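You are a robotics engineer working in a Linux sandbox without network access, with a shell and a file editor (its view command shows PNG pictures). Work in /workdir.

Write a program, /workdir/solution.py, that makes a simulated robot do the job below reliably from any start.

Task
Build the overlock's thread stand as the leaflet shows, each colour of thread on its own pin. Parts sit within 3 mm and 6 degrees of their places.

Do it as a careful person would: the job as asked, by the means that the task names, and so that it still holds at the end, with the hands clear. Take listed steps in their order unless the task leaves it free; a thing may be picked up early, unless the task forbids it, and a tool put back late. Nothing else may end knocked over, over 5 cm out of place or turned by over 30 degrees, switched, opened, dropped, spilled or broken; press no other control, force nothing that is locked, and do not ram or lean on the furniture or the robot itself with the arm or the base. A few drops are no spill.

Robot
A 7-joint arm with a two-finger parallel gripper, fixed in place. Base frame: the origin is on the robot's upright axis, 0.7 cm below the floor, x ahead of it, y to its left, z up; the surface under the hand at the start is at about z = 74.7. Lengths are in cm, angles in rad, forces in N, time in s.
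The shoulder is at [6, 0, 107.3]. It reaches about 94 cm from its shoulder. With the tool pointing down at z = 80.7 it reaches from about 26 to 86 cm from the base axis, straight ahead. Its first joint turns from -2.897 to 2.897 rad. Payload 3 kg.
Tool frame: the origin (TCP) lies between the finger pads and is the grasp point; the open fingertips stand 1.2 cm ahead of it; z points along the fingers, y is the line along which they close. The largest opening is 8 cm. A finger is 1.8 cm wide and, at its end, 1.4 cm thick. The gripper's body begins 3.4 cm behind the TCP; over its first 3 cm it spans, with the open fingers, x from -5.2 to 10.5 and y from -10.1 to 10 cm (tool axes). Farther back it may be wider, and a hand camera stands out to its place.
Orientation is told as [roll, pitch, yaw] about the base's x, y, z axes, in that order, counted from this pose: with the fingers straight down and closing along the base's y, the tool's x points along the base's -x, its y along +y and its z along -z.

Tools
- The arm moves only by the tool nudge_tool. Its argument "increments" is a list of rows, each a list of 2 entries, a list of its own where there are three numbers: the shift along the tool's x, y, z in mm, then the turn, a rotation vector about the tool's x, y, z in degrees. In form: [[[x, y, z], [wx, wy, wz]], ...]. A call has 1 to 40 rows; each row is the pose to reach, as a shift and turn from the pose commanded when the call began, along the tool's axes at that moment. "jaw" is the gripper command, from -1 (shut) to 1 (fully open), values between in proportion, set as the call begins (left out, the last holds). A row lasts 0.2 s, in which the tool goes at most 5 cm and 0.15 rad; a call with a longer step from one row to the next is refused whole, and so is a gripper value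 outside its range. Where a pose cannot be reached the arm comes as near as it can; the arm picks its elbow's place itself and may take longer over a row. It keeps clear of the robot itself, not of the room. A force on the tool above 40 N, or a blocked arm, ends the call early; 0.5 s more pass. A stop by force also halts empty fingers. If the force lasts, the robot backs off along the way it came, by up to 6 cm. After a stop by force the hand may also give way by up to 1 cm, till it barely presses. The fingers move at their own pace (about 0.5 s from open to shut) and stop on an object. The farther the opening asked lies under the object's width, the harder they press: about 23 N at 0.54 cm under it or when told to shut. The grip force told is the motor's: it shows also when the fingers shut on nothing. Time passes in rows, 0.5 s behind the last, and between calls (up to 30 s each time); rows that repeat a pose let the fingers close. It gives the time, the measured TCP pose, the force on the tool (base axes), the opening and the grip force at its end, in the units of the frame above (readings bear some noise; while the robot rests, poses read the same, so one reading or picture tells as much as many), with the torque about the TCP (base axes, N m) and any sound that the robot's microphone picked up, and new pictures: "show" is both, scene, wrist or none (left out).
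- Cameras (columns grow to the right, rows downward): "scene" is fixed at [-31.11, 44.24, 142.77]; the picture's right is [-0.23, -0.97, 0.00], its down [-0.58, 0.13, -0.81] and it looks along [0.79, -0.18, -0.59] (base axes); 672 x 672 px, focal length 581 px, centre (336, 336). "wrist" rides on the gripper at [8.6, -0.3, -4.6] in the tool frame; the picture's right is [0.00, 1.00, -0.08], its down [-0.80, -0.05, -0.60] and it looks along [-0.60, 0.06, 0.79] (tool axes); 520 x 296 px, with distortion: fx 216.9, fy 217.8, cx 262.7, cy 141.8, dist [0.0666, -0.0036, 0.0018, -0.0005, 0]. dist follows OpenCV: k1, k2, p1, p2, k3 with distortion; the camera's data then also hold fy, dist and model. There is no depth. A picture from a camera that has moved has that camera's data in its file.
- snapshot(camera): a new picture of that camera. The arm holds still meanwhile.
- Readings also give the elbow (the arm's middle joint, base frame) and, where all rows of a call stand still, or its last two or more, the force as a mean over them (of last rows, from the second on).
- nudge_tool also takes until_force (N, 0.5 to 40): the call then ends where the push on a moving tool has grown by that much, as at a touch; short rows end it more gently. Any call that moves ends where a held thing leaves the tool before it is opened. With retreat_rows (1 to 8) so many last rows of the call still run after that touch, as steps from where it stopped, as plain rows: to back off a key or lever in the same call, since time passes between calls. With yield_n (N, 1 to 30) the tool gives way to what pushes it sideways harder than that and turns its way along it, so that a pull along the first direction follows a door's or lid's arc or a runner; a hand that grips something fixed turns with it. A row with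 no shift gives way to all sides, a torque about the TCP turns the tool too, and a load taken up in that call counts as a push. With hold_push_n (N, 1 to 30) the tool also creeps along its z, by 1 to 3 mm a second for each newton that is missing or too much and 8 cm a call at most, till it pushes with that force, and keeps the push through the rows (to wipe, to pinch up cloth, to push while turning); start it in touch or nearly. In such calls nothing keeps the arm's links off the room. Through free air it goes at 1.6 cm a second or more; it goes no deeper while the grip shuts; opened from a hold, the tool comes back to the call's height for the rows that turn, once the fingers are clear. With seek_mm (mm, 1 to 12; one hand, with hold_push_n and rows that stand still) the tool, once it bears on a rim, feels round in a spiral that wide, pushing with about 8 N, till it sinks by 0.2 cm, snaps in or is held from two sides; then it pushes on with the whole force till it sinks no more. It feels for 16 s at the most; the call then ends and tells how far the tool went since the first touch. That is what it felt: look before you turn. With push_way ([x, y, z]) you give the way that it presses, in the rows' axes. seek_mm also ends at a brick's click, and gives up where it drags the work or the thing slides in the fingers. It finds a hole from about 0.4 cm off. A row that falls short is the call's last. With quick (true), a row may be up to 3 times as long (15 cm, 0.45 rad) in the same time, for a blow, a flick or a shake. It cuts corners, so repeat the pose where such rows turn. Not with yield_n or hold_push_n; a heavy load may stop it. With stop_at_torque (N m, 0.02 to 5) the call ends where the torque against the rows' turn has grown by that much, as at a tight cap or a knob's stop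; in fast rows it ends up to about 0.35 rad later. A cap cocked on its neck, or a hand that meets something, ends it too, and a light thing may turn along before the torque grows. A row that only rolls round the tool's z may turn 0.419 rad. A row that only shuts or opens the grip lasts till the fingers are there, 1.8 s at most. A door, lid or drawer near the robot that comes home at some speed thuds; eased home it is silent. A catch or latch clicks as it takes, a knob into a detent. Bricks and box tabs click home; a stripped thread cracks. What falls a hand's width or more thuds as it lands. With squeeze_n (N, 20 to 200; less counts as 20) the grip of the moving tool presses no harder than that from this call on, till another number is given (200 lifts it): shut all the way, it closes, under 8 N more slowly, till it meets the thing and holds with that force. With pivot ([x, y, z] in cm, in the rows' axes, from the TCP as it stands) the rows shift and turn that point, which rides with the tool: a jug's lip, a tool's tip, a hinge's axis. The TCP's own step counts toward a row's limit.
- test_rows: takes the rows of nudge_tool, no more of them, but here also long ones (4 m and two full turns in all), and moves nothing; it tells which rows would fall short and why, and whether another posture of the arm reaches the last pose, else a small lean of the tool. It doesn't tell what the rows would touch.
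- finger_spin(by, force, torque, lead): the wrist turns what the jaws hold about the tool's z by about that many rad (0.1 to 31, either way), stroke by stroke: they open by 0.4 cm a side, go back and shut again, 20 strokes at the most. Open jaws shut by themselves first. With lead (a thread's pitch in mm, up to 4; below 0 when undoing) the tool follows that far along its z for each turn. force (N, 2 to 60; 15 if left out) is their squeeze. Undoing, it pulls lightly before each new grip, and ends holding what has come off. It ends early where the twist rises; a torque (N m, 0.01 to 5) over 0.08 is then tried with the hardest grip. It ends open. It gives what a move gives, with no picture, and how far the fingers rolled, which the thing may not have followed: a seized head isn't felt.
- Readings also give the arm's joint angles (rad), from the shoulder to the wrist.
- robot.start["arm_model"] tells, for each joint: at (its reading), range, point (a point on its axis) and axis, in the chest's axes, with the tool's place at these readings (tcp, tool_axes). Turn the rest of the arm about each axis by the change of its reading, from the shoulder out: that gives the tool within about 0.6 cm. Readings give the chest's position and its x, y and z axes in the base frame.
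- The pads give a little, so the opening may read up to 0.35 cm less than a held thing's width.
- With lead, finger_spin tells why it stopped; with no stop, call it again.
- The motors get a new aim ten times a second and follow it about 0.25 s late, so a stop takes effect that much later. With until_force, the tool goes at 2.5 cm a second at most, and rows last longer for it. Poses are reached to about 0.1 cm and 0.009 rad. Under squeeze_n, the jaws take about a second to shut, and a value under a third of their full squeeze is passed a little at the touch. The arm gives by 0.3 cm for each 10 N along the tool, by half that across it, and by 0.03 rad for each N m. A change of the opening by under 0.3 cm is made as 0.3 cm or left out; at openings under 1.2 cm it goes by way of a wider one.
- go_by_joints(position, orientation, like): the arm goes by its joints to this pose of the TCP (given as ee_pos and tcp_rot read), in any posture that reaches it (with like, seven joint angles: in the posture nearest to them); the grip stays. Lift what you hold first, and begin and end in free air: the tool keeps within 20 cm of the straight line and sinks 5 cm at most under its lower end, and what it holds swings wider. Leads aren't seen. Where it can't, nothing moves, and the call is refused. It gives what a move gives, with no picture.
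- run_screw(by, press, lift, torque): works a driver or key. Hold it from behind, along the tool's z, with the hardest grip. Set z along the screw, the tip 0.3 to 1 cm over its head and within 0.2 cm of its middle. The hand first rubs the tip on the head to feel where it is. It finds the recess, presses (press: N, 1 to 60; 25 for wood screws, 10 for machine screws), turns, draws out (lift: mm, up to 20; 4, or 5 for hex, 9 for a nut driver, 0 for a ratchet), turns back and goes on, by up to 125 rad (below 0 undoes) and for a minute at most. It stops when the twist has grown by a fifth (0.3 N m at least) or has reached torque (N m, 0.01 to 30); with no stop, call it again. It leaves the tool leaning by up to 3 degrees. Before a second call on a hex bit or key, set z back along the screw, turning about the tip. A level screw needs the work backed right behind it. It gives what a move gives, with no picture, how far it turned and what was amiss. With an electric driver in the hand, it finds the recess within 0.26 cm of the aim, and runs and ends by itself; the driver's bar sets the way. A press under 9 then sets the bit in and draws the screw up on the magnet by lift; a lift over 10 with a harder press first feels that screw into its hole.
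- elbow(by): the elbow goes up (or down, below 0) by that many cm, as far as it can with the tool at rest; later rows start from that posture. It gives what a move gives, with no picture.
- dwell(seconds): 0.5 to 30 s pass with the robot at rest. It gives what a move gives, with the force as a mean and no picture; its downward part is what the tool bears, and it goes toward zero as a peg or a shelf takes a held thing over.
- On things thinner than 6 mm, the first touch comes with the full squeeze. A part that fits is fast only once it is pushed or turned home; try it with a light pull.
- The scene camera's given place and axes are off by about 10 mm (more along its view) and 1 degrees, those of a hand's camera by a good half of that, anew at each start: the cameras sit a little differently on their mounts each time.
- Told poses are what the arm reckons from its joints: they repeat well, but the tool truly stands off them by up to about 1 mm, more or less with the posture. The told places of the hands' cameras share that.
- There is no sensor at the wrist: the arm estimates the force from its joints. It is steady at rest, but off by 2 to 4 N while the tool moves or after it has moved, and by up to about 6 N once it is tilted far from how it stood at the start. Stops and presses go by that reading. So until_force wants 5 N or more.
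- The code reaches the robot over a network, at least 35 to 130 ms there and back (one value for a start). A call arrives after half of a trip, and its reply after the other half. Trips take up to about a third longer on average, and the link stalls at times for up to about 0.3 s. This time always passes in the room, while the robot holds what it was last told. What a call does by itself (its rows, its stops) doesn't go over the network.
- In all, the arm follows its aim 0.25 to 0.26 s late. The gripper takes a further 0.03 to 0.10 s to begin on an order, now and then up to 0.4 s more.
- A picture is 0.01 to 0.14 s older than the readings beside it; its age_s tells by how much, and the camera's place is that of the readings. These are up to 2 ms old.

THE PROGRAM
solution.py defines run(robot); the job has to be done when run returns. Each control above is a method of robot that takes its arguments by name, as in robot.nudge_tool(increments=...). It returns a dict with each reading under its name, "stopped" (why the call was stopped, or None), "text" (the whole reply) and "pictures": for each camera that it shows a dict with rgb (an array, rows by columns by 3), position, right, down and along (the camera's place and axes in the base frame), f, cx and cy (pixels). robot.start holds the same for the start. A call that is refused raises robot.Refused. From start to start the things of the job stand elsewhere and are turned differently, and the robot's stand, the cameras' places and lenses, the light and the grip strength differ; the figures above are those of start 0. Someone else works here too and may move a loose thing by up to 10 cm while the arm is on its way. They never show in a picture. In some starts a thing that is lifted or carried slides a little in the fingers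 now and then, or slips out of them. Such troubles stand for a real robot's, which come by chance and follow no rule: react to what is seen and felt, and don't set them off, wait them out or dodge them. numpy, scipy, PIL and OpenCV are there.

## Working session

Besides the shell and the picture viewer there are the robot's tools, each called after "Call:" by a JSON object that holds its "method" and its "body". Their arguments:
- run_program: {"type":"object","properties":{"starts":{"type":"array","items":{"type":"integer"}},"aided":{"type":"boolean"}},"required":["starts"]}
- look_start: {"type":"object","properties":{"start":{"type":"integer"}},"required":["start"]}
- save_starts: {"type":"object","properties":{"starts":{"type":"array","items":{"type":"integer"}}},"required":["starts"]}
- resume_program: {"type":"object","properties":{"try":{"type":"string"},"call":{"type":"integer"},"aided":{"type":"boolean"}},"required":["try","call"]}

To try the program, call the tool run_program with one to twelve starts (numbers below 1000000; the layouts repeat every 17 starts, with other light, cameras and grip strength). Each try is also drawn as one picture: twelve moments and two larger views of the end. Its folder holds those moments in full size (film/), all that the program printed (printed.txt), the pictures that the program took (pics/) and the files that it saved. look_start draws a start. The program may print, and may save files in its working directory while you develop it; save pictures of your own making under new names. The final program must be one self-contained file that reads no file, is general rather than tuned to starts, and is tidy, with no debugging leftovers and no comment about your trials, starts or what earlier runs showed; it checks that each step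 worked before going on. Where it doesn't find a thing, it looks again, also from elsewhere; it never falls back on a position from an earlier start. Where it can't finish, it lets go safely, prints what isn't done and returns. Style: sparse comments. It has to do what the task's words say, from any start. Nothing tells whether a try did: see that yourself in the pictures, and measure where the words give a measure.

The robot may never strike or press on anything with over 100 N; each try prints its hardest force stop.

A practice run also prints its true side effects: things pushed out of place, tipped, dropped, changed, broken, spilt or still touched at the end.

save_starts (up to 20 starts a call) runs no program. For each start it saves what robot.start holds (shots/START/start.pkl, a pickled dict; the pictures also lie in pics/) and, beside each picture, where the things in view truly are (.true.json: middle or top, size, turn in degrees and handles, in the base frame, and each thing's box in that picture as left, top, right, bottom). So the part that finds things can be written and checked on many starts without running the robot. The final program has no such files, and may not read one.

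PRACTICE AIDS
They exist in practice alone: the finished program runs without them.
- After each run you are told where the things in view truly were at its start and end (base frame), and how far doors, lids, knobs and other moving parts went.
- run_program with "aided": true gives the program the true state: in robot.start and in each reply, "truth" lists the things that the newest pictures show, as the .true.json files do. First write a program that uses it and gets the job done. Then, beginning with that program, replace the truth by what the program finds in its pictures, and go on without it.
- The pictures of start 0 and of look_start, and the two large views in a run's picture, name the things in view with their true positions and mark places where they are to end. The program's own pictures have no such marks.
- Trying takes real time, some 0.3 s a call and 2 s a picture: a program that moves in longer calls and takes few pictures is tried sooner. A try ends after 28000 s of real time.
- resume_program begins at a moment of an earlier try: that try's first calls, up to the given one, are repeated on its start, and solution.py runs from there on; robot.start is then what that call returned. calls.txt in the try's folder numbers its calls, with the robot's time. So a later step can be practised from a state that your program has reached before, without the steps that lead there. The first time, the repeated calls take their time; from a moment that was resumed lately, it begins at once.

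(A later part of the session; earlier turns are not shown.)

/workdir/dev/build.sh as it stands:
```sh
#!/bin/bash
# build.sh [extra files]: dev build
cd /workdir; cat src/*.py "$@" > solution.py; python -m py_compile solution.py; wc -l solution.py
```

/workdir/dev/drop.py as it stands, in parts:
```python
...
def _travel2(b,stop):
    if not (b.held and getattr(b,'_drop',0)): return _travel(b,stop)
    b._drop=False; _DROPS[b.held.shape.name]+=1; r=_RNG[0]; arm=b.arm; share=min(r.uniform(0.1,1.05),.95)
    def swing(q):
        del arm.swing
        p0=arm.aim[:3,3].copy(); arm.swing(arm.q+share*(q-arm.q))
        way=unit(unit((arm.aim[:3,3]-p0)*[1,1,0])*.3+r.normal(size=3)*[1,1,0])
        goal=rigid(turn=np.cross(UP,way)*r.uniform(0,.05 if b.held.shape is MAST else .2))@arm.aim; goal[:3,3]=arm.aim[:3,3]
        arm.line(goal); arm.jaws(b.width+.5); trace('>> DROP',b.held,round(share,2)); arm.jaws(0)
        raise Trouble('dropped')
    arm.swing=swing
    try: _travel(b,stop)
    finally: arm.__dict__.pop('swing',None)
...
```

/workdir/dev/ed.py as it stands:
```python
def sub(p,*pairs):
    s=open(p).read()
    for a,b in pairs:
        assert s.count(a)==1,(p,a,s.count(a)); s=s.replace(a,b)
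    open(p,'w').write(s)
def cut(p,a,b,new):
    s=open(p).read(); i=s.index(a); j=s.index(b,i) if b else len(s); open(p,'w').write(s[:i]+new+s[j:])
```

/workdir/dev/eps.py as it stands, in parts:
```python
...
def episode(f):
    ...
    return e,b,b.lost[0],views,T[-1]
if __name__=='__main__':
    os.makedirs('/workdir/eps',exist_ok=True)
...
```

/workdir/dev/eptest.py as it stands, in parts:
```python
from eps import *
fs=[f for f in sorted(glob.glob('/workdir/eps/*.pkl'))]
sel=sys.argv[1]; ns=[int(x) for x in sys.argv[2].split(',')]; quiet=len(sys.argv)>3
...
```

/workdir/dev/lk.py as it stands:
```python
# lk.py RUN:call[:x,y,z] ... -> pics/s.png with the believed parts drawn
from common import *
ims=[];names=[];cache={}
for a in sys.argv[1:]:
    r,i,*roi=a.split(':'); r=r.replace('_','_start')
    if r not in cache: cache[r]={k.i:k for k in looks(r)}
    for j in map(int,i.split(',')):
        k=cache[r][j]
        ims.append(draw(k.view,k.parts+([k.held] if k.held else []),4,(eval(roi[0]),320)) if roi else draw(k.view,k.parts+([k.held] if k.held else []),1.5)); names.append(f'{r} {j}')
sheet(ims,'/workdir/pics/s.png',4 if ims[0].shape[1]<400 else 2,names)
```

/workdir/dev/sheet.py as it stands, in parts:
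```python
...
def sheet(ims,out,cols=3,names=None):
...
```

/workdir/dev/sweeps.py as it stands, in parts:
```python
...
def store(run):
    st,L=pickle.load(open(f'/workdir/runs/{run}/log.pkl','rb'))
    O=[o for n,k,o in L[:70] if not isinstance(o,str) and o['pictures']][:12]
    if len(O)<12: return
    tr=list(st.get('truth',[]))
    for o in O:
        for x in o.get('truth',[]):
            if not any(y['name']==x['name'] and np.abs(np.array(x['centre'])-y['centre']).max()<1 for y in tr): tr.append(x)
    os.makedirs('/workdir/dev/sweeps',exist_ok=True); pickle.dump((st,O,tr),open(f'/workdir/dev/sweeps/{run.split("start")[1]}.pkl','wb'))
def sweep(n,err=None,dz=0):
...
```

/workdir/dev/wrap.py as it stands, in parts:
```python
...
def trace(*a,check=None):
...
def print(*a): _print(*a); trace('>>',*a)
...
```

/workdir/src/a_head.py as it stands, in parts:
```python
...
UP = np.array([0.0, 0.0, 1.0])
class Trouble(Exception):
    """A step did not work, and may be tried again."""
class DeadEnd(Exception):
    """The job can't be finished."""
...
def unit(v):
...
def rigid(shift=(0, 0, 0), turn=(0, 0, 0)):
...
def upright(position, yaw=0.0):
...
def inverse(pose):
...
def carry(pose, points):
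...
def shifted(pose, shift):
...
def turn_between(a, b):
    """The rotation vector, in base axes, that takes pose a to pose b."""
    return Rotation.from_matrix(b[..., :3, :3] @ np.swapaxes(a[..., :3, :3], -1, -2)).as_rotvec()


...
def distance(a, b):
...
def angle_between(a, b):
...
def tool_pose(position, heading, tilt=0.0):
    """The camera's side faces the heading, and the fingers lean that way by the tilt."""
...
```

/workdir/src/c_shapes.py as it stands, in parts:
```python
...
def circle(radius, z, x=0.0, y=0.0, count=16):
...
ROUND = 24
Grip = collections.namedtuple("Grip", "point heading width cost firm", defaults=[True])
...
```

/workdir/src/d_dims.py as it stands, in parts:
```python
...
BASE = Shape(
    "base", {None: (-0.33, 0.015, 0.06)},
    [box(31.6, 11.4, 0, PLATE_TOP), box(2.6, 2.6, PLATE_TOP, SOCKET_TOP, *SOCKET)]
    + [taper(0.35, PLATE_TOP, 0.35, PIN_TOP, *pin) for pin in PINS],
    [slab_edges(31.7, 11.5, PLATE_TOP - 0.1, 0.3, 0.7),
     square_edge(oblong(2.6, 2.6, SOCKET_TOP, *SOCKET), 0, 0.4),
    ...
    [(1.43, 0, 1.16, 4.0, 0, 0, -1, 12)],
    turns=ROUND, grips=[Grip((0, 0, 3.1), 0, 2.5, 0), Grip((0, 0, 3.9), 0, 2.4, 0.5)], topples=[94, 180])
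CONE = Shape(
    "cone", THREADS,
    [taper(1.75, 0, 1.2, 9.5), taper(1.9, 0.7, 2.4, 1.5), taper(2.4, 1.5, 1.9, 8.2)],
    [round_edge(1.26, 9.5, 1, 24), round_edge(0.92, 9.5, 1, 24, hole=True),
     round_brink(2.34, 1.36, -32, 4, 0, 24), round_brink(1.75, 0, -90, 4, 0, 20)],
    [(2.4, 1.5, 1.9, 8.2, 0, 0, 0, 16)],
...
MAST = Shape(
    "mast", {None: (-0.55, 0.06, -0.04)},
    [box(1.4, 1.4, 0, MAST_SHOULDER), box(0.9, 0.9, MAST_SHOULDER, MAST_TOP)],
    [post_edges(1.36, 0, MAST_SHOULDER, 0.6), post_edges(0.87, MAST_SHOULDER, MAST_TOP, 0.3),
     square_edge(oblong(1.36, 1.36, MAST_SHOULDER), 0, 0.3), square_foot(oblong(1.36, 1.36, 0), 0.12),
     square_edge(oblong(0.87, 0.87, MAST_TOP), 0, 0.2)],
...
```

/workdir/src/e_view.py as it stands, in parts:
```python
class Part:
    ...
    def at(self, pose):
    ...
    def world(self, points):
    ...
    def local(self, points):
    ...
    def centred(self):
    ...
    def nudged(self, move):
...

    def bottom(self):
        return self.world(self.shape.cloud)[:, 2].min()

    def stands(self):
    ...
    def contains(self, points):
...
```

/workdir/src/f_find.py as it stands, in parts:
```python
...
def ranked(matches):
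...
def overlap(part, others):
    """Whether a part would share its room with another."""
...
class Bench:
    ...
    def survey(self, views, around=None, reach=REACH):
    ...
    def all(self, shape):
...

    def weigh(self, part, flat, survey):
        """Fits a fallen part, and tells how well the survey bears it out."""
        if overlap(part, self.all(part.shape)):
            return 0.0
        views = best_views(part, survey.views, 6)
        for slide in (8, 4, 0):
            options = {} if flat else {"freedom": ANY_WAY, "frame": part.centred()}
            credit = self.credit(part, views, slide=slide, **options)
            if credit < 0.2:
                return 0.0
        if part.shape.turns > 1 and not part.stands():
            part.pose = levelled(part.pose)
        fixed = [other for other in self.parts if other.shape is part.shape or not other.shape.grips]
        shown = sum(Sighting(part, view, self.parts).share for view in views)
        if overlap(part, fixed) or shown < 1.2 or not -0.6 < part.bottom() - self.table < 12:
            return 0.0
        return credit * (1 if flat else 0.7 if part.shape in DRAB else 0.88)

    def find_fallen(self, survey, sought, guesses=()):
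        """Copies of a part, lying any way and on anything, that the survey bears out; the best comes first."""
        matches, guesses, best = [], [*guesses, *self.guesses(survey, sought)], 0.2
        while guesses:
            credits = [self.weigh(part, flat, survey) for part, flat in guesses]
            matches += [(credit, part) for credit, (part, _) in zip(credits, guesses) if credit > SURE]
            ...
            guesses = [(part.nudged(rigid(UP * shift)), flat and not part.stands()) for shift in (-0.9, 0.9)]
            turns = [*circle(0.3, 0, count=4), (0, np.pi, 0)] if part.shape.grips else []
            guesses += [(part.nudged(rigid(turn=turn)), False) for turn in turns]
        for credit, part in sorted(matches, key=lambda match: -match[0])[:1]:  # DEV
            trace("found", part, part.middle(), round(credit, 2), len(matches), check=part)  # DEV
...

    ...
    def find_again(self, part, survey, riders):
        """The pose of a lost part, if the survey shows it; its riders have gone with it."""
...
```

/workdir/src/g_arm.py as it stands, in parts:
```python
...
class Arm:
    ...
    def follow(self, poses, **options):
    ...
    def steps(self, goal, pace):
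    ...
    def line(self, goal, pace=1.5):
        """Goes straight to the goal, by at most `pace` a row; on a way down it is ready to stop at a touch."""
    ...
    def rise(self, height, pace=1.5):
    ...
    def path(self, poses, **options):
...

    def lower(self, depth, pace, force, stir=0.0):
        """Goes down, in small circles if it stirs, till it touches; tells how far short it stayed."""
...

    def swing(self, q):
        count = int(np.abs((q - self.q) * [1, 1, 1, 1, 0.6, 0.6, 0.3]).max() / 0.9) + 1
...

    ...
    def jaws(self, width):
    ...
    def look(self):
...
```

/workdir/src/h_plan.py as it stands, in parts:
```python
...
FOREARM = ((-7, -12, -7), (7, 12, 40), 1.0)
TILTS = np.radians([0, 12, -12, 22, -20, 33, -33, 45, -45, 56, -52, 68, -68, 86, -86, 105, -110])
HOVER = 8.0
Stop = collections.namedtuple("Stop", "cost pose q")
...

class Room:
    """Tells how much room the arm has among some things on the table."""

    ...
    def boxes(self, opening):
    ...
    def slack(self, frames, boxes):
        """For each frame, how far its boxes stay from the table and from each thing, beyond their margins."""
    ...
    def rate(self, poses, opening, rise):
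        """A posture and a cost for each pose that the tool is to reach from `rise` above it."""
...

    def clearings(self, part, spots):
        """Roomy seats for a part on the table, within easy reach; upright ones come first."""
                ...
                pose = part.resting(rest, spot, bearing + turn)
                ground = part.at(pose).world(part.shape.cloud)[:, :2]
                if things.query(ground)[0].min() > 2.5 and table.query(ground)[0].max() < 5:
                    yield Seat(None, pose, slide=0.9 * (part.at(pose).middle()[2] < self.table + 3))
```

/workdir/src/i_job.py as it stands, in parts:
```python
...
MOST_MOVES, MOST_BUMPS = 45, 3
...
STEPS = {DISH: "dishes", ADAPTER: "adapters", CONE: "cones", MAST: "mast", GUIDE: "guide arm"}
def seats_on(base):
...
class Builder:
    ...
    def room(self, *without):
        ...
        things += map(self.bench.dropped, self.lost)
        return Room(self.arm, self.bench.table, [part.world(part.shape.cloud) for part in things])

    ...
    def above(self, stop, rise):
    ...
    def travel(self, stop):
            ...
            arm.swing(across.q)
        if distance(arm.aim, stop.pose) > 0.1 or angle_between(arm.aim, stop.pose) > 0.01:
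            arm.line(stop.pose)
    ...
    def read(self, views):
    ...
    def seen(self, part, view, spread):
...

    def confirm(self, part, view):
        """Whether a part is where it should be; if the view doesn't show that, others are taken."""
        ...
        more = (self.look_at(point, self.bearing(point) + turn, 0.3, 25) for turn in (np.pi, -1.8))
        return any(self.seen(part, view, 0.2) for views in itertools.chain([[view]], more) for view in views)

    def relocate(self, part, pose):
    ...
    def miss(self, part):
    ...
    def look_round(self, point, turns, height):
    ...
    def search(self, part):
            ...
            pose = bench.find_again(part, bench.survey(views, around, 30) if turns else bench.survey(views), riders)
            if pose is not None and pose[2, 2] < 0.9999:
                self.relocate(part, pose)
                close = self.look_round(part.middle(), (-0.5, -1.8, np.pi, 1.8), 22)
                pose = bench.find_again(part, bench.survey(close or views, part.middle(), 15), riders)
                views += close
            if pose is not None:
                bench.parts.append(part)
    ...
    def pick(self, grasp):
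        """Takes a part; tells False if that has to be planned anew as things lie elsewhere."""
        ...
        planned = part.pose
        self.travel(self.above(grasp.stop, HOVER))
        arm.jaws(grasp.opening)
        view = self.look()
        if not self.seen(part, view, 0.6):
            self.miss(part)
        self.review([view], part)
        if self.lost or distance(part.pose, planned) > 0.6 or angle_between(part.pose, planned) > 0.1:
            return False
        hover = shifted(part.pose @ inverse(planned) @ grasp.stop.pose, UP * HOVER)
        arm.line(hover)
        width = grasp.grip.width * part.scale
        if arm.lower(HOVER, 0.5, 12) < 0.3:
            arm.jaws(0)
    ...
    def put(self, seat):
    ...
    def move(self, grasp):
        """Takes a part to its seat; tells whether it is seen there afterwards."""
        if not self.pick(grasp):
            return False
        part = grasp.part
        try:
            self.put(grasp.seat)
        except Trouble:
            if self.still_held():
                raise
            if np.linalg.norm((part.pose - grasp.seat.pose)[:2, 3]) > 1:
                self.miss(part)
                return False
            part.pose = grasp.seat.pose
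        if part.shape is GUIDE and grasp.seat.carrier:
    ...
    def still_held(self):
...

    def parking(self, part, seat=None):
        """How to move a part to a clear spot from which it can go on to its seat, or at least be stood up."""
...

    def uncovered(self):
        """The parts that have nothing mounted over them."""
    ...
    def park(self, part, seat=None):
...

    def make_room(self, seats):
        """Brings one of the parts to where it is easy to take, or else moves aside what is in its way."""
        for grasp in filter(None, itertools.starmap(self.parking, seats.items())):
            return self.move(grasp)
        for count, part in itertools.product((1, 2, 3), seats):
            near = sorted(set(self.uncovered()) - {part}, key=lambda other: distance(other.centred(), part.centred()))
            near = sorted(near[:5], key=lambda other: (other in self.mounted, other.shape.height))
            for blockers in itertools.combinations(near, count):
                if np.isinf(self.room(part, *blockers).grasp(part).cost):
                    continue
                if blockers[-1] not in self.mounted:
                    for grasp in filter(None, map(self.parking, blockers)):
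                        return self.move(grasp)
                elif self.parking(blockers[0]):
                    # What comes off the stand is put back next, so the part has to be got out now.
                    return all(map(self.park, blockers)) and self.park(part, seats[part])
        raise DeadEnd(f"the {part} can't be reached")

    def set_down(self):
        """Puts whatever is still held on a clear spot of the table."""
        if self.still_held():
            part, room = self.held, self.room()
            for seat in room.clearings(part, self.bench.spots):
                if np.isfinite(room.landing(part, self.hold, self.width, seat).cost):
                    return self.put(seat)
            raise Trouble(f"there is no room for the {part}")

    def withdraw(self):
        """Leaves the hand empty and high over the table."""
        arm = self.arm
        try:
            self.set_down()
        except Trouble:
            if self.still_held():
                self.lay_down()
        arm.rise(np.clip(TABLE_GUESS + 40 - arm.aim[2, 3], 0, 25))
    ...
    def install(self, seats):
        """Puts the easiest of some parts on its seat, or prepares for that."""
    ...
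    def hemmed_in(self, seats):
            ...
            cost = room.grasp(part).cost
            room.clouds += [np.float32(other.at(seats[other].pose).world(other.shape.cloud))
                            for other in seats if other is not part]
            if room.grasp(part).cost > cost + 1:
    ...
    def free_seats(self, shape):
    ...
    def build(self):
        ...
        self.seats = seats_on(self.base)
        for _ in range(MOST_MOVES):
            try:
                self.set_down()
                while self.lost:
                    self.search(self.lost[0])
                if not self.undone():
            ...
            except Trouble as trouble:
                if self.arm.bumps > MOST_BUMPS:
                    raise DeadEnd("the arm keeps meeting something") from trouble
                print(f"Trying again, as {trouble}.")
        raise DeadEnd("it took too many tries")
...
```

```bash
cd /workdir && cat > /tmp/e4.py <<'EOF'
import sys; sys.path.insert(0,'/workdir/dev')
from ed import *
p='/workdir/src/f_find.py'
sub(p,('''        if overlap(part, fixed) or shown < 1.2 or not -0.6 < part.bottom() - self.table < 12:
''','''        if shown < 1.2 or overlap(part, fixed) or not self.borne(part):
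'''),
('''    def weigh(self, part, flat, survey):''','''    def borne(self, part):
        """Whether a part could lie so: on one of its sides, or else against another thing."""
        height = part.bottom() - self.table
        tilts = np.arccos(np.clip([pose[2, 2] for pose in (part.pose, *part.shape.rests)], -1, 1))
        if abs(height) < 0.6 and abs(tilts[1:] - tilts[0]).min() < 0.15:
            return True
        near = KDTree(part.cloud())
        return height > -0.6 and any(near.query(other.cloud())[0].min() < 2 for other in self.parts)

    def openings(self, part):
        """The shifts over the table that would give a part more room; the best comes first."""
        others = [other for other in self.parts if other is not part]
        things, table = KDTree(np.vstack([other.cloud() for other in others])[:, :2]), KDTree(self.spots[:, :2])

        def room(points):
            return np.minimum(things.query(points[:, :2])[0], 8).mean() - table.query(points[:, :2])[0].mean()

        core, gains = part.world(part.shape.core), []
        for way in carry(upright((0, 0, 0), np.arctan2(*part.pose[1::-1, 2])), circle(1, 0)):
            for length in range(1, 13):
                if any(other.contains(core + way * length).any() for other in others):
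                    break
                gain = room(core + way * length) - room(core) - 0.03 * length
                if length % 3 == 0 and gain > 0:
                    gains.append((gain, way * length))
        return ranked(gains)

    def weigh(self, part, flat, survey):'''))
sub('/workdir/src/e_view.py',('''    def bottom(self):
        return self.world(self.shape.cloud)[:, 2].min()
''','''    def cloud(self):
        return self.world(self.shape.cloud)

    def bottom(self):
        return self.cloud()[:, 2].min()
'''))
p='/workdir/src/g_arm.py'
cut(p,'    def lower(self','    def swing(self','''    def feel(self, length, pace, force, stir=0.0, way=-UP):
        """Goes one way, in small circles if it stirs, till it touches; tells how far short it stayed."""
        goal, opening = shifted(self.aim, way * length), self.opening
        poses = np.array(self.steps(goal, pace))
        poses[:-1, :3, 3] += np.resize(circle(stir, 0, count=6), (len(poses) - 1, 3))
        self.follow(poses, until_force=force)
        shorts = (poses - self.pose)[:, :3, 3] @ way
        reached = abs(shorts).argmin()
        self.aim = shifted(poses[reached], -way * shorts[reached]) if self.stopped else goal
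        if self.opening < opening / 2 - 0.1:
            raise Trouble("the grip was lost")
        return shorts[-1]

''')
p='/workdir/src/h_plan.py'
sub(p,('part.at(pose).world(part.shape.cloud)[:, :2]','part.at(pose).cloud()[:, :2]'),
('''class Room:
''','''def behind(part, way):
    """Poses of the shut fingers just behind a part, for a push one way."""
    middle, side = part.middle(), np.cross(UP, way)
    cloud = part.cloud() - middle
    for share, level in itertools.product((0, -0.6, 0.6), (0.25, 0.45, 0.7)):
        aside = share * (cloud @ side).max()
        lane = cloud[abs(cloud @ side - aside) < 1.6]
        height = lane[:, 2].min() + level * min(np.ptp(lane[:, 2]), 5) + 1.4
        point = middle + aside * side + ((lane @ way).min() - 2) * way + height * UP
        for quarter, tilt in itertools.product(range(4), TILTS[:9]):
            yield tool_pose(point, np.arctan2(way[1], way[0]) + quarter * np.pi / 2, tilt), 10 * abs(share) + 5 * level


class Room:
'''),
('''    def clearings(self''','''    def stroke(self, part, shift):
        """The easiest stop from which the shut fingers can push a part by a shift."""
        poses, cost = map(np.array, zip(*behind(part, unit(shift))))
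        crowded = copy.copy(self)
        crowded.clouds = self.clouds + [np.float32(part.cloud())]
        q, first = crowded.rate(poses, 0, HOVER)
        cost += first
        for share in np.linspace(1, 0, 8, endpoint=False):
            left = np.isfinite(cost)
            if left.any():
                cost[left] += self.rate(shifted(poses[left], share * shift), 0, HOVER)[1] / 8
        return Stop(cost.min(), poses[cost.argmin()], q[cost.argmin()])

    def clearings(self'''))
p='/workdir/src/i_job.py'
s=open(p).read().replace('arm.lower(','arm.feel('); open(p,'w').write(s)
sub(p,('[part.world(part.shape.cloud) for part in things]','[part.cloud() for part in things]'),
('''[np.float32(other.at(seats[other].pose).world(other.shape.cloud))
                            for other in seats if other is not part]''','[np.float32(other.at(seats[other].pose).cloud()) for other in seats if other is not part]'),
('''    def confirm(self, part, view):''','''    def confirm(self, part, view, spread=0.2):'''),
('self.seen(part, view, 0.2) for','self.seen(part, view, spread) for'),
('''        self.travel(self.above(grasp.stop, HOVER))
        arm.jaws(grasp.opening)
        view = self.look()
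        if not self.seen(part, view, 0.6):
            self.miss(part)
''','''        self.travel(self.above(grasp.stop, HOVER))
        arm.jaws(grasp.opening)
        view = self.look()
        if not self.confirm(part, view, 0.6):
            self.miss(part)
'''),
('''        hover = shifted(part.pose @ inverse(planned) @ grasp.stop.pose, UP * HOVER)
        arm.line(hover)
''','''        self.travel(self.above(grasp.stop._replace(pose=part.pose @ inverse(planned) @ grasp.stop.pose), HOVER))
        hover = arm.aim
'''),
('if distance(arm.aim, stop.pose) > 0.1 or angle_between(arm.aim, stop.pose) > 0.01:','if distance(arm.aim, stop.pose) > 0.01 or angle_between(arm.aim, stop.pose) > 0.002:'),
('''            if pose is not None and pose[2, 2] < 0.9999:
                self.relocate(part, pose)
                close = self.look_round(part.middle(), (-0.5, -1.8, np.pi, 1.8), 22)
                pose = bench.find_again(part, bench.survey(close or views, part.middle(), 15), riders)
                views += close
''','''            for _ in range(3):
                if pose is None or pose[2, 2] > 0.9999:
                    break
                part.pose = pose
                close = self.look_round(part.middle(), (-0.5, -1.8, np.pi, 1.8), 22)
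                views += close
                pose = bench.find_again(part, bench.survey(close or views, part.middle(), 15), riders)
                if pose is not None and np.linalg.norm(part.at(pose).middle() - part.middle()) < 5:
                    break
'''),
('''        if not self.pick(grasp):
            return False
        part = grasp.part
        try:
            self.put(grasp.seat)
        except Trouble:
            if self.still_held():
                raise
''','''        part = grasp.part
        try:
            if not self.pick(grasp):
                return False
            self.put(grasp.seat)
        except Trouble as trouble:
            trace(">> TROUBLE", trouble)  # DEV
            if self.still_held():
                raise
'''),
('''        for _ in range(MOST_MOVES):
            try:
''','''        for _ in range(MOST_MOVES):
            if self.arm.bumps > MOST_BUMPS:
                raise DeadEnd("the arm keeps meeting something")
            try:
'''),
('''                if self.arm.bumps > MOST_BUMPS:
                    raise DeadEnd("the arm keeps meeting something") from trouble
''',''))
cut(p,'    def parking(self','    def uncovered(self','''    def parking(self, part, seat=None, without=()):
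        """How to move a part to a clear spot from which it can go on to its seat, or at least be stood up."""
        room = self.room(part, *without)
        if np.isinf(room.grasp(part).cost):
            return None
        for clearing in room.clearings(part, self.bench.spots):
            parked, grasp = part.at(clearing.pose), room.grasp(part, clearing)
            onward = seat if parked.stands() else next(room.clearings(parked, self.bench.spots))
            if np.isfinite(grasp.cost) and np.isfinite(room.grasp(parked, onward).cost):
                return grasp
        return None

''')
cut(p,'    def make_room(self','    def set_down(self','''    def make_room(self, seats):
        """Brings one of the parts to where it is easy to take, moves aside what is in its way, or pushes it free."""
        for grasp in filter(None, itertools.starmap(self.parking, seats.items())):
            return self.move(grasp)
        for count, (part, seat) in itertools.product((1, 2, 3), seats.items()):
            near = sorted(set(self.uncovered()) - {part}, key=lambda other: distance(other.centred(), part.centred()))
            near = sorted(near[:5], key=lambda other: (other in self.mounted, other.shape.height))
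            for blockers in itertools.combinations(near, count):
                if not self.parking(part, seat, blockers):
                    continue
                if blockers[-1] not in self.mounted:
                    for grasp in filter(None, map(self.parking, blockers)):
                        return self.move(grasp)
                elif self.parking(blockers[0]):
                    # What comes off the stand is put back next, so the part has to be got out now.
                    return all(map(self.park, blockers)) and self.park(part, seat)
        for part in seats:
            for shift in self.bench.openings(part):
                stop = self.room(part).stroke(part, shift)
                if np.isfinite(stop.cost):
                    return self.shove(part, stop, shift)
        raise DeadEnd(f"the {part} can't be reached")

    def shove(self, part, stop, shift):
        arm = self.arm
        trace(">> SHOVE", part, shift, round(stop.cost, 1), stop.pose[:3, 2], check=part)  # DEV
        self.travel(self.above(stop, HOVER))
        arm.jaws(0)
        if arm.feel(HOVER, 0.5, 8) < 0.3:
            arm.feel(np.linalg.norm(shift), 0.3, 8, way=unit(shift))
            arm.line(shifted(arm.aim, -0.5 * unit(shift)))
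        arm.rise(stop.pose[2, 3] + HOVER - arm.aim[2, 3])
        self.miss(part)

''')
EOF
python /tmp/e4.py; dev/build.sh dev/wrap.py; cat > dev/stuck.py <<'EOF'
# plans the way out for the parts of the lost-part episodes
from eps import *
import traceback
def builder_of(e,b):
    class R: start=e['start']
    B=Builder(R); B.bench=b; B.base=b.all(BASE)[0]; B.seats=seats_on(B.base); B.threads=e['s']['threads']
    B.mounted={p:min(B.seats[s],key=lambda seat:distance(seat.pose,p.pose)) for s in STEPS for p in b.mounted if p.shape is s}
    def move(g):
        print('  move',g.part,'cost',round(g.cost,1),g.grip.point,'z',g.stop.pose[:3,2].round(1),'up',g.seat.pose[2,2].round(1),'SEAT' if g.seat.carrier else ''); g.part.pose=g.seat.pose; B.mounted.pop(g.part,None); return True
    def shove(p,stop,shift):
        print('  shove',shift.round(1),'cost',round(stop.cost,1),'z',stop.pose[:3,2].round(1),'at',(stop.pose[:3,3]-p.middle()).round(1),'axis',p.pose[:3,2].round(1)); p.pose=shifted(p.pose,shift)
    B.move=move; B.shove=shove
    return B
if __name__=='__main__':
  for f in sorted(glob.glob('/workdir/eps/*.pkl')):
    if not any(s in f for s in sys.argv[1].split(',')): continue
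    e,b,p,views,t=episode(f)
    if t is None or (t['tilt']<3 and len(sys.argv)<3): continue
    if 'pose' not in e:
        e['pose']=b.find_again(p,b.survey([v for v,x in zip(views,e['truths']) if x is None or np.abs(np.subtract(x['centre'],t['centre'])).max()<.3],np.array(t['centre']),18),()); pickle.dump(e,open(f,'wb'))
    if e['pose'] is None: print(f[13:-4],p,'NOT FOUND'); continue
    p.pose=e['pose']; b.parts.append(p); B=builder_of(e,b)
    print(f[13:-4],p,t['tilt'],'in base axes',B.base.local(p.middle()).round(1),flush=True)
    seat=B.seats[CONE][B.threads.index(p.colour)] if p.shape is CONE else (B.free_seats(p.shape) or B.seats[p.shape])[0]
    t0=time.time()
    for i in range(6):
        try: B.install({p:seat})
        except DeadEnd as x: print('  DEAD',x); break
        if p in B.mounted: break
    else: print('  LOOP')
    if time.time()-t0>20: print('  took',round(time.time()-t0))
EOF
cd dev; ls ../eps | cut -c1-11 | uniq -c | tr '\n' ' '; (python stuck.py 00,010,011,012,013,014,015,016,017_start1,017_start2 > /tmp/o1.txt 2>&1 &  python stuck.py 017_start3,018 > /tmp/o2.txt 2>&1; wait); cat /tmp/o1.txt /tmp/o2.txt
```

```text
1977 solution.py
      2 016_start20       1 016_start22      12 017_start14       8 017_start26      10 017_start28       4 017_start30       9 017_start33       9 017_start34       4 017_start35       8 017_start36       3 018_start41       1 018_start42       1 018_start43       1 018_start45       1 018_start46       5 018_start47       1 018_start49       2 018_start50       2 018_start51 
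Still running in the background as job /tmp/bash_jobs.1000/cc4e7fa0026a (pid 6369).
```

```bash
cat /tmp/o1.txt /tmp/o2.txt | grep -v SEAT | cut -c1-150
```

```text
016_start20_0332 red cone 94 in base axes [ 55.4 -10.9   2.2]
  move red cone cost 5.9 (0, 0, 7.3) z [ 0.1 -0.  -1. ] up 1.0 
016_start20_0395 mast 102 in base axes [-5.7  4.8  4. ]
  shove [-5.3  2.8  0. ] cost 16.7 z [-0.2 -0.3 -0.9] at [ 9.2 -7.9  3.3] axis [-0.6  0.8 -0.2]
  move yellow cone cost 1.4 (0, 0, 7.3) z [-0. -0. -1.] up 1.0 
  move blue cone cost 1.9 (0, 0, 7.3) z [-0. -0. -1.] up 1.0 
  move guide arm cost 0.7 (0, -3.3, 1.0) z [-0. -0. -1.] up 1.0 
  move yellow cone cost 0.1 (0, 0, 7.3) z [ 0.  0. -1.] up 1.0 
  move yellow cone cost 0.1 (0, 0, 7.3) z [ 0.  0. -1.] up 1.0 
  move yellow cone cost 0.1 (0, 0, 7.3) z [ 0.  0. -1.] up 1.0 
  LOOP
  took 32
016_start22_0391 mast 86 in base axes [20.3 -2.3  1.5]
  move mast cost 12.7 (0, 0, 3) z [ 0.  0. -1.] up 0.0 
017_start14_0260 adapter 94 in base axes [-36.9  14.7   1.3]
  shove [-3.   0.1  0. ] cost 6.1 z [ 0.2 -0.  -1. ] at [ 4.4 -0.1  0.9] axis [-0.7  0.7 -0.1]
  DEAD the adapter can't be reached
  took 902
017_start14_0292 adapter 180 in base axes [-7.2  3.8  3.4]
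  shove [  5.9 -10.5   0. ] cost 9.0 z [ 0.  0. -1.] at [-1.7  2.9  2.2] axis [-0.  0. -1.]
  shove [ 8.7 -2.4  0. ] cost 3.6 z [ 0.  0. -1.] at [-3.2  0.9  0.4] axis [-0.  0. -1.]
  shove [-0.4  3.   0. ] cost 2.9 z [-0.   0.2 -1. ] at [ 0.4 -3.4  0.4] axis [-0.  0. -1.]
  shove [ 1.5 -2.6  0. ] cost 5.7 z [ 0.  0. -1.] at [-1.7  2.9  2.2] axis [-0.  0. -1.]
  DEAD the adapter can't be reached
  took 43
017_start14_0343 adapter 94 in base axes [-22.7   6.8   1.3]
017_start30_0309 adapter 94 in base axes [ 19.9 -12.    1.3]
  DEAD the adapter can't be reached
  took 163
017_start33_0172 adapter 94 in base axes [  7.9 -20.    1.3]
  shove [-9.  -0.4  0. ] cost 12.3 z [ 0.  -0.7 -0.7] at [4.2 0.2 2. ] axis [-0.4  0.9 -0.1]
  took 139
017_start33_0248 adapter 94 in base axes [-26.    5.5   1.3]
  shove [-10.9   5.1   0. ] cost 14.9 z [ 0.1  0.2 -1. ] at [ 3.5 -3.1  2.1] axis [-0.7  0.7 -0.1]
  shove [-0.3 -6.   0. ] cost 4.6 z [ 0.3 -0.  -0.9] at [0.2 4.4 0.8] axis [-0.7  0.7 -0.1]
  DEAD the adapter can't be reached
  took 368
017_start33_0311 adapter 94 in base axes [-27.6 -26.7   1.3]
```

```bash
kill -- -$(cat /tmp/bash_jobs.1000/cc4e7fa0026a/pid); cd /workdir && cat > /tmp/e5.py <<'EOF'
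import sys; sys.path.insert(0,'/workdir/dev')
from ed import *
sub('/workdir/src/h_plan.py',('68, -68, 86, -86, 105, -110])','68, -68, 75, 86, -86, 105, -116])'),
('slide=0.9 * (part','slide=1.5 * (part'))
sub('/workdir/src/d_dims.py',('''    turns=ROUND, grips=[Grip((0, 0, 3.1), 0, 2.5, 0), Grip((0, 0, 3.9), 0, 2.4, 0.5)], topples=[94, 180])''',
'''    turns=ROUND, topples=[94, 180],
    grips=[Grip((0, 0, 3.1), 0, 2.5, 0), Grip((0, 0, 3.9), 0, 2.4, 0.5), Grip((0, 0, -0.2), 0, 2.8, 3, False)])'''))
p='/workdir/src/i_job.py'
cut(p,'    def make_room(self','        for part in seats:\n            for shift','''    def blockers(self, part, seat):
        """The fewest parts that have to go before a part can be parked; loose and low ones come first."""
        reach = KDTree(part.cloud()[:, :2])
        near = [other for other in self.uncovered() if other is not part and reach.query(other.cloud()[:, :2])[0].min() < 10]
        near.sort(key=lambda other: (other in self.mounted, other.shape.height))
        grasp = self.parking(part, seat, near)
        for other in near[::-1]:
            if not grasp or np.isfinite(self.room(part, *set(near) - {other}).grasp(part, grasp.seat).cost):
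                near.remove(other)
        return near

    def make_room(self, seats):
        """Brings one of the parts to where it is easy to take, moves aside what is in its way, or pushes it free."""
        for grasp in filter(None, itertools.starmap(self.parking, seats.items())):
            return self.move(grasp)
        for part, seat in seats.items():
            blockers = self.blockers(part, seat)
            if not self.mounted.keys() & blockers:
                for grasp in filter(None, map(self.parking, blockers)):
                    return self.move(grasp)
            elif self.parking(blockers[0]):
                # What comes off the stand is put back next, so the part has to be got out now.
                return all(map(self.park, blockers)) and self.park(part, seat)
''')
EOF
python /tmp/e5.py; cd dev; (timeout 560 python stuck.py 00,010,011,012,013,014,015,016,017_start1,017_start2 > /tmp/o1.txt 2>&1 &  timeout 560 python stuck.py 017_start3,018 > /tmp/o2.txt 2>&1; wait); cat /tmp/o1.txt /tmp/o2.txt | grep -v SEAT | cut -c1-150
```

```text
016_start20_0332 red cone 94 in base axes [ 55.4 -10.9   2.2]
  move red cone cost 5.1 (0, 0, 7.3) z [ 0.3 -0.1 -0.9] up 1.0 
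016_start20_0395 mast 102 in base axes [-5.7  4.8  4. ]
  shove [-5.3  2.8  0. ] cost 16.7 z [-0.2 -0.3 -0.9] at [ 9.2 -7.9  3.3] axis [-0.6  0.8 -0.2]
  move yellow cone cost 1.4 (0, 0, 7.3) z [-0. -0. -1.] up 1.0 
  move blue cone cost 1.9 (0, 0, 7.3) z [-0. -0. -1.] up 1.0 
  shove [-7.7  9.2  0. ] cost 12.1 z [-0.2 -0.1 -1. ] at [ 7.9 -9.5  2.3] axis [-0.6  0.8 -0.2]
  move mast cost 8.8 (0, 0, 10) z [ 0.2 -0.2 -1. ] up 1.0 
016_start22_0391 mast 86 in base axes [20.3 -2.3  1.5]
  move mast cost 12.7 (0, 0, 3) z [ 0.  0. -1.] up 0.0 
017_start14_0260 adapter 94 in base axes [-36.9  14.7   1.3]
  move adapter cost 7.8 (0, 0, 3.9) z [ 0.2 -0.2 -0.9] up 1.0 
017_start14_0292 adapter 180 in base axes [-7.2  3.8  3.4]
  move adapter cost 13.1 (0, 0, -0.2) z [-0.4  0.8 -0.4] up -0.1 
  move adapter cost 5.9 (0, 0, 3.9) z [-0.3  0.  -0.9] up 1.0 
017_start14_0343 adapter 94 in base axes [-22.7   6.8   1.3]
  move adapter cost 5.8 (0, 0, 3.9) z [ 0.1 -0.1 -1. ] up -0.1 
017_start14_0398 adapter 94 in base axes [22.4 18.9  1.3]
017_start14_0558 blue cone NOT FOUND
017_start14_0839 mast 97 in base axes [-12.3  19.5   1.7]
017_start26_0074 dish 14 in base axes [-14.5  -9.9   1.4]
  shove [-4.2  4.3  0. ] cost 5.7 z [-0.1 -0.1 -1. ] at [ 3.6 -3.7  0.8] axis [-0.3 -0.1 -1. ]
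  shove [-8.6 -8.3  0. ] cost 3.4 z [ 0.  0. -1.] at [3.7 3.6 0.7] axis [-0.3 -0.1 -1. ]
  DEAD the dish can't be reached
017_start26_0329 yellow cone 94 in base axes [  2.  -13.6   2.2]
017_start26_0408 red cone 94 in base axes [  5.9 -13.1   2.2]
017_start26_0538 mast 90 in base axes [ 24.5 -11.5   0.8]
  move mast cost 7.8 (0, 0, 12) z [-0.   0.1 -1. ] up 1.0 
017_start26_0597 mast 90 in base axes [-1.7 10.8  0.6]
  DEAD the mast can't be reached
017_start28_0198 adapter 94 in base axes [  4.8 -24.3   1.3]
  move guide arm cost 1.0 (0, -3.3, 1.0) z [ 0.  0. -1.] up 1.0 
  move red cone cost 0.4 (0, 0, 7.3) z [ 0. -0. -1.] up 1.0 
  move white cone cost 0.1 (0, 0, 7.3) z [-0. -0. -1.] up 1.0 
  move adapter cost 9.1 (0, 0, 3.9) z [-0.3 -0.1 -0.9] up 1.0 
  took 40
017_start28_0327 adapter 94 in base axes [-16.5  -9.5   1.3]
  move adapter cost 6.6 (0, 0, 3.9) z [ 0.3  0.1 -0.9] up 1.0 
017_start28_0370 adapter 94 in base axes [-29.8  -9.8   1.3]
  move adapter cost 5.8 (0, 0, 3.9) z [-0.2 -0.3 -0.9] up 1.0 
017_start28_0408 adapter 94 in base axes [-34.9 -11.3   1.3]
  move adapter cost 5.9 (0, 0, 3.9) z [ 0.3 -0.  -0.9] up 1.0 
017_start28_0445 adapter 94 in base axes [-38.5 -14.6   1.3]
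  move adapter cost 5.7 (0, 0, 3.9) z [ 0.3  0.1 -0.9] up 1.0 
017_start28_0482 adapter 94 in base axes [-39.5 -19.2   1.3]
  move adapter cost 5.9 (0, 0, 3.9) z [ 0.2  0.3 -0.9] up 1.0 
017_start28_0652 red cone 94 in base axes [ 28.3 -17.6   2.2]
  move red cone cost 4.2 (0, 0, 7.3) z [-0.2  0.6 -0.7] up 1.0 
017_start28_0754 mast 90 in base axes [28.3  3.4  0.6]
  DEAD the mast can't be reached
017_start30_0309 adapter 94 in base axes [ 19.9 -12.    1.3]
  move blue cone cost 1.0 (0, 0, 7.3) z [-0. -0. -1.] up 1.0 
  move adapter cost 8.0 (0, 0, -0.2) z [-0.1 -0.1 -1. ] up -0.1 
  move adapter cost 5.2 (0, 0, 3.1) z [-0.3  0.1 -0.9] up 1.0 
017_start33_0172 adapter 94 in base axes [  7.9 -20.    1.3]
  move guide arm cost 0.7 (0, -3.3, 1.0) z [ 0.  0. -1.] up 1.0 
017_start33_0248 adapter 94 in base axes [-26.    5.5   1.3]
  shove [-10.9   5.1   0. ] cost 14.9 z [ 0.1  0.2 -1. ] at [ 3.5 -3.1  2.1] axis [-0.7  0.7 -0.1]
  shove [-0.3 -6.   0. ] cost 4.6 z [ 0.3 -0.  -0.9] at [0.2 4.4 0.8] axis [-0.7  0.7 -0.1]
  move adapter cost 6.5 (0, 0, 3.1) z [ 0.2 -0.2 -0.9] up 1.0 
017_start33_0311 adapter 94 in base axes [-27.6 -26.7   1.3]
  move adapter cost 5.5 (0, 0, 3.1) z [ 0.3  0.1 -0.9] up 1.0 
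017_start33_0352 adapter 94 in base axes [-30.9 -21.2   1.3]
  move adapter cost 5.0 (0, 0, 3.1) z [-0.1 -0.3 -0.9] up 1.0 
017_start33_0390 adapter 94 in base axes [-28.3 -23.2   1.3]
  move adapter cost 5.3 (0, 0, 3.1) z [ 0.   0.3 -0.9] up 1.0 
017_start33_0606 mast NOT FOUND
017_start34_0293 adapter 94 in base axes [-7.8  9.8  1.2]
  DEAD the adapter can't be reached
017_start34_0351 white cone 94 in base axes [ -8.6 -14.7   2.2]
017_start34_0382 red cone 41 in base axes [18.8 -5.2  4.8]
  move mast cost 0.1 (0, 0, 18.5) z [-0.  0. -1.] up 1.0 
017_start34_0656 mast 90 in base axes [16.3  6.8  0.7]
  move mast cost 11.6 (0, 0, 5.5) z [-0.   0.1 -1. ] up 0.0 
017_start34_0743 guide arm 13 in base axes [-0.9 -5.7  2.4]
  move guide arm cost 5.8 (0, -3.3, 1.0) z [ 0.1  0.2 -1. ] up 1.0 
017_start35_0277 yellow cone 77 in base axes [-3.7  1.9  4.4]
  shove [ 0.6 -2.9  0. ] cost 17.0 z [ 0.4  0.1 -0.9] at [0.  7.6 1.6] axis [ 0.2 -1.   0.2]
  move guide arm cost 2.0 (0, -3.3, 1.0) z [ 0. -0. -1.] up 1.0 
  move yellow cone cost 26.8 (0, 0, 7.3) z [ 0.6  0.3 -0.7] up -0.1 
017_start35_0508 red cone 94 in base axes [ 8.3 -8.9  2.2]
  shove [ 8.3 -8.7  0. ] cost 8.4 z [ 0.4  0.4 -0.8] at [-5.   5.2  2.5] axis [-0.9  0.4 -0.1]
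  move red cone cost 8.1 (0, 0, 2.8) z [-0.2  0.1 -1. ] up -0.1 
  move red cone cost 4.2 (0, 0, 7.3) z [-0.3  0.6 -0.7] up 1.0 
017_start35_0546 mast 94 in base axes [ 4.6 -7.4  2.4]
  move guide arm cost 6.1 (-2, -5.78, 1.0) z [ 0. -0. -1.] up 1.0 
017_start36_0340 white cone 94 in base axes [27.8 -6.1  2.2]
  move yellow cone cost 1.3 (0, 0, 7.3) z [ 0.3 -0.1 -0.9] up 1.0 
  move white cone cost 5.1 (0, 0, 5.0) z [ 0.1  0.  -1. ] up -0.1 
017_start36_0391 red cone 94 in base axes [  0.2 -13.4   2.2]
017_start36_0470 yellow cone 94 in base axes [-7.1 10.2  2.2]
  shove [-1.3 -2.7  0. ] cost 14.8 z [ 0.3 -0.1 -0.9] at [1.4 7.  2.6] axis [-0.1 -1.  -0.1]
  DEAD the yellow cone can't be reached
017_start36_0534 mast 90 in base axes [-34.   -8.    0.6]
017_start36_0576 mast 90 in base axes [-34.   -8.1   0.7]
018_start50_0227 adapter NOT FOUND
018_start50_0233 adapter 94 in base axes [-11.5 -30.1   1.4]
  move adapter cost 6.3 (0, 0, 3.9) z [-0.   0.3 -0.9] up 1.0 
```

```bash
cd /workdir && python - <<'EOF'
import sys; sys.path.insert(0,'/workdir/dev')
from ed import *
sub('/workdir/src/f_find.py',('''            turns = [*circle(0.3, 0, count=4), (0, np.pi, 0)] if part.shape.grips else []
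            guesses += [(part.nudged(rigid(turn=turn)), False) for turn in turns]
''','''            turns = [*circle(0.3, 0, count=4)] + [(0, np.pi, 0)] * (not part.stands())
            guesses += [(part.nudged(rigid(turn=turn)), False) for turn in turns if part.shape.grips]
'''))
EOF
cat > dev/topview.py <<'EOF'
from stuck import *
def top(b,p,name):
    k=4; im=np.full((480,480,3),255,np.uint8); c=b.all(BASE)[0].middle()
    def px(P): P=(np.atleast_2d(P)-c)[:,:2]*k; return np.int32(np.column_stack([240+P[:,0],240-P[:,1]]))
    for q in px(b.spots): cv2.circle(im,tuple(q),1,(150,220,150),-1)
    for o in b.parts:
        for q,z in zip(px(o.cloud()),o.cloud()[:,2]-b.table): cv2.circle(im,tuple(q),1,(0,0,255) if o is p else (int(min(255,z*12)),60,60),-1)
    cv2.circle(im,tuple(px(np.array([6,0,0]))[0]),80*k,(200,0,200),1)
    return im
ims=[];names=sys.argv[1:]
for n in names:
    e,b,p,views,t=episode(n.replace('_','_start',1)); p.pose=e['pose']; b.parts.append(p); B=builder_of(e,b)
    ims.append(top(b,p,n)); op=b.openings(p); print(n,len(op),np.round(op[:6],0)[:,:2].tolist() if op else '')
sheet(ims,'/workdir/pics/s.png',4,names)
EOF
cd dev; python topview.py 017_26_0597 017_28_0754 017_34_0293 017_36_0470
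```

```text
017_26_0597 13 [[-10.0, 7.0], [-7.0, 5.0], [-3.0, -1.0], [-3.0, -2.0], [-5.0, 3.0], [-1.0, -3.0]]
017_28_0754 19 [[2.0, -6.0], [8.0, -9.0], [-0.0, -3.0], [-1.0, -3.0], [-2.0, -2.0], [3.0, -9.0]]
017_34_0293 18 [[-10.0, 6.0], [7.0, -10.0], [5.0, -7.0], [8.0, -5.0], [5.0, -3.0], [10.0, -6.0]]
017_36_0470 12 [[-4.0, 11.0], [-3.0, 8.0], [-3.0, 1.0], [-3.0, 0.0], [-2.0, 6.0], [-3.0, -1.0]]
```

View /workdir/pics/s.png

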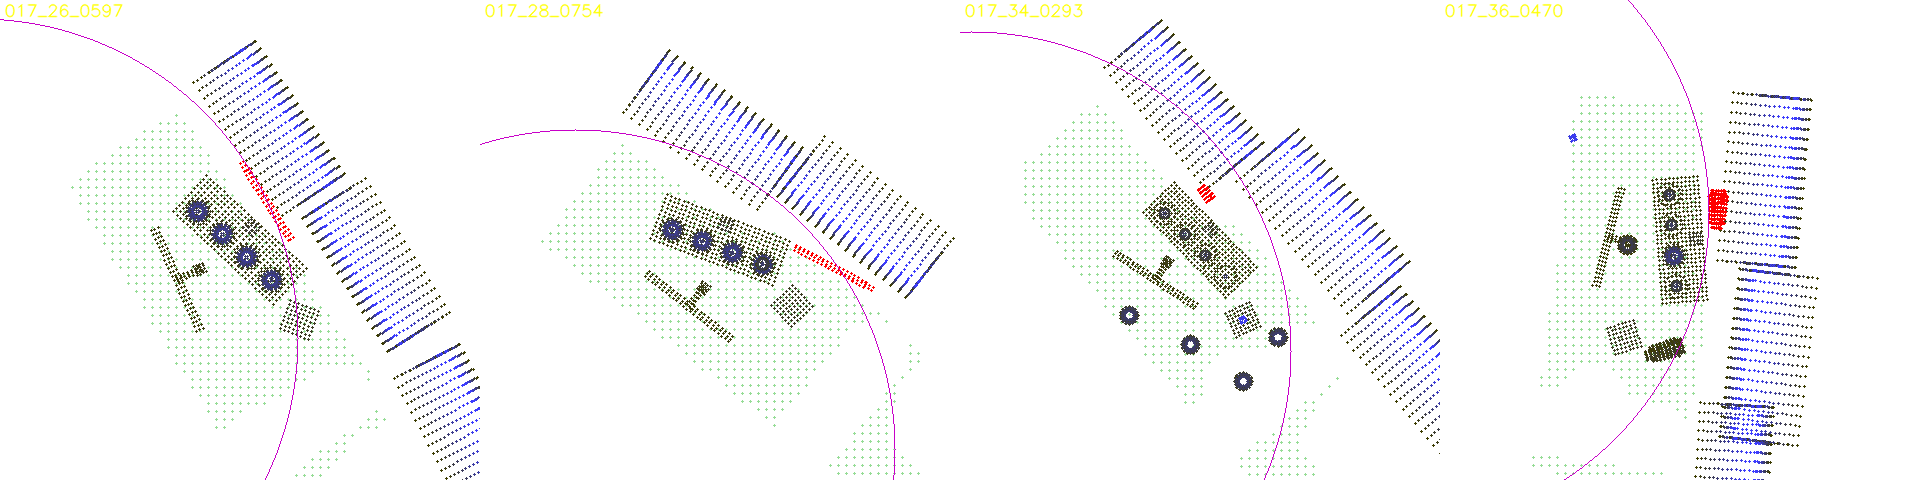

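```bash
cd /workdir/dev && cat > /tmp/t6.py <<'EOF'
import sys; sys.path.insert(0,'/workdir/dev')
from stuck import *
for n in sys.argv[1:]:
    e,b,p,views,t=episode(n.replace('_','_start',1)); p.pose=e['pose']; b.parts.append(p); B=builder_of(e,b)
    room=B.room(); names=['table']+[str(x) for x in b.parts]
    for shift in b.openings(p)[:4]:
        poses,cost=map(np.array,zip(*behind(p,unit(shift))))
        sl=room.slack(poses,room.boxes(0)); free=sl.min(1)>=0
        q,c=room.rate(poses,0,HOVER)
        print(n,shift.round(0)[:2],'free',free.sum(),'rated',np.isfinite(c).sum(),{names[k]:int((sl[:,k]<0).sum()) for k in range(len(names)) if (sl[:,k]<0).any()},'best',sl.min(1).max().round(2))
EOF
python /tmp/t6.py 017_26_0597 017_28_0754 017_34_0293 017_36_0470
```

```text
017_26_0597 [-10.   7.] free 0 rated 0 {'table': 84, 'base': 90, 'dish': 11, 'adapter': 18, 'blue cone': 26, 'white cone': 84, 'leaflet': 267, 'yellow cone': 3, 'red cone': 62, 'mast': 46} best -1.02
017_26_0597 [-7.  5.] free 0 rated 0 {'table': 84, 'base': 90, 'dish': 11, 'adapter': 18, 'blue cone': 26, 'white cone': 84, 'leaflet': 267, 'yellow cone': 3, 'red cone': 62, 'mast': 46} best -1.02
017_26_0597 [-3. -1.] free 0 rated 0 {'table': 84, 'base': 91, 'adapter': 2, 'blue cone': 18, 'white cone': 16, 'leaflet': 178, 'dish': 4, 'yellow cone': 6, 'red cone': 40, 'mast': 42} best -0.86
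017_26_0597 [-3. -2.] free 0 rated 0 {'table': 84, 'base': 90, 'dish': 11, 'adapter': 6, 'blue cone': 23, 'white cone': 24, 'leaflet': 150, 'yellow cone': 12, 'red cone': 27, 'mast': 36} best -0.75
017_28_0754 [ 2. -6.] free 0 rated 0 {'table': 84, 'base': 26, 'dish': 21, 'blue cone': 6, 'white cone': 73, 'leaflet': 317, 'adapter': 18, 'mast': 41} best -1.13
017_28_0754 [ 8. -9.] free 0 rated 0 {'table': 84, 'base': 92, "mast's block": 6, 'dish': 22, 'blue cone': 10, 'white cone': 102, 'leaflet': 293, 'adapter': 78, 'mast': 44} best -0.17
017_28_0754 [-0. -3.] free 0 rated 0 {'table': 84, 'base': 23, "mast's block": 9, 'dish': 4, 'blue cone': 2, 'white cone': 43, 'leaflet': 319, 'adapter': 14, 'mast': 34} best -0.65
017_28_0754 [-1. -3.] free 0 rated 0 {'table': 84, 'base': 30, "mast's block": 17, 'white cone': 42, 'leaflet': 303, 'adapter': 12, 'mast': 48} best -0.29
017_34_0293 [-10.   6.] free 9 rated 9 {'table': 72, 'base': 114, 'dish': 32, 'adapter': 40, 'leaflet': 151} best 0.35
017_34_0293 [  7. -10.] free 0 rated 0 {'table': 72, 'base': 117, 'dish': 36, 'adapter': 23, 'leaflet': 26} best -0.15
017_34_0293 [ 5. -7.] free 0 rated 0 {'table': 72, 'base': 117, 'dish': 36, 'adapter': 23, 'leaflet': 26} best -0.15
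017_34_0293 [ 8. -5.] free 0 rated 0 {'table': 72, 'base': 197, 'dish': 33, 'adapter': 26, 'leaflet': 18} best -0.09
017_36_0470 [-4. 11.] free 0 rated 0 {'table': 60, 'base': 66, 'dish': 21, 'adapter': 6, 'blue cone': 106, 'leaflet': 196, 'yellow cone': 77} best -0.3
017_36_0470 [-3.  8.] free 0 rated 0 {'table': 60, 'base': 66, 'dish': 21, 'adapter': 6, 'blue cone': 106, 'leaflet': 196, 'yellow cone': 77} best -0.3
017_36_0470 [-3.  1.] free 0 rated 0 {'table': 60, 'base': 44, 'blue cone': 21, 'leaflet': 85, 'dish': 1, 'yellow cone': 109} best -0.66
017_36_0470 [-3.  0.] free 0 rated 0 {'table': 60, 'base': 27, 'dish': 7, 'blue cone': 8, 'leaflet': 47, 'adapter': 4, 'yellow cone': 112} best -0.44
```

```bash
cd /workdir && python - <<'EOF'
import sys; sys.path.insert(0,'/workdir/dev')
from ed import *
sub('/workdir/src/h_plan.py',('(0, -0.6, 0.6), (0.25','(0, -0.5, 0.5, -0.85, 0.85), (0.25'),('.min() - 2) * way','.min() - 1.8) * way'))
sub('/workdir/dev/drop.py',('''    def swing(q):
''','''    if b.held.shape is MAST and _DROPS['mast']!=2:
        arm.line(shifted(arm.aim,(*r.normal(size=2)*.25,r.uniform(0,8)))); arm.jaws(b.width+.5); trace('>> DROP',b.held,'lift'); arm.jaws(0)
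        raise Trouble('dropped')
    def swing(q):
'''),("share=min(r.uniform(0.1,1.05),.95)","share=r.uniform(0.05,.9)"))
EOF
dev/build.sh dev/wrap.py dev/drop.py
```

```text
2035 solution.py
```

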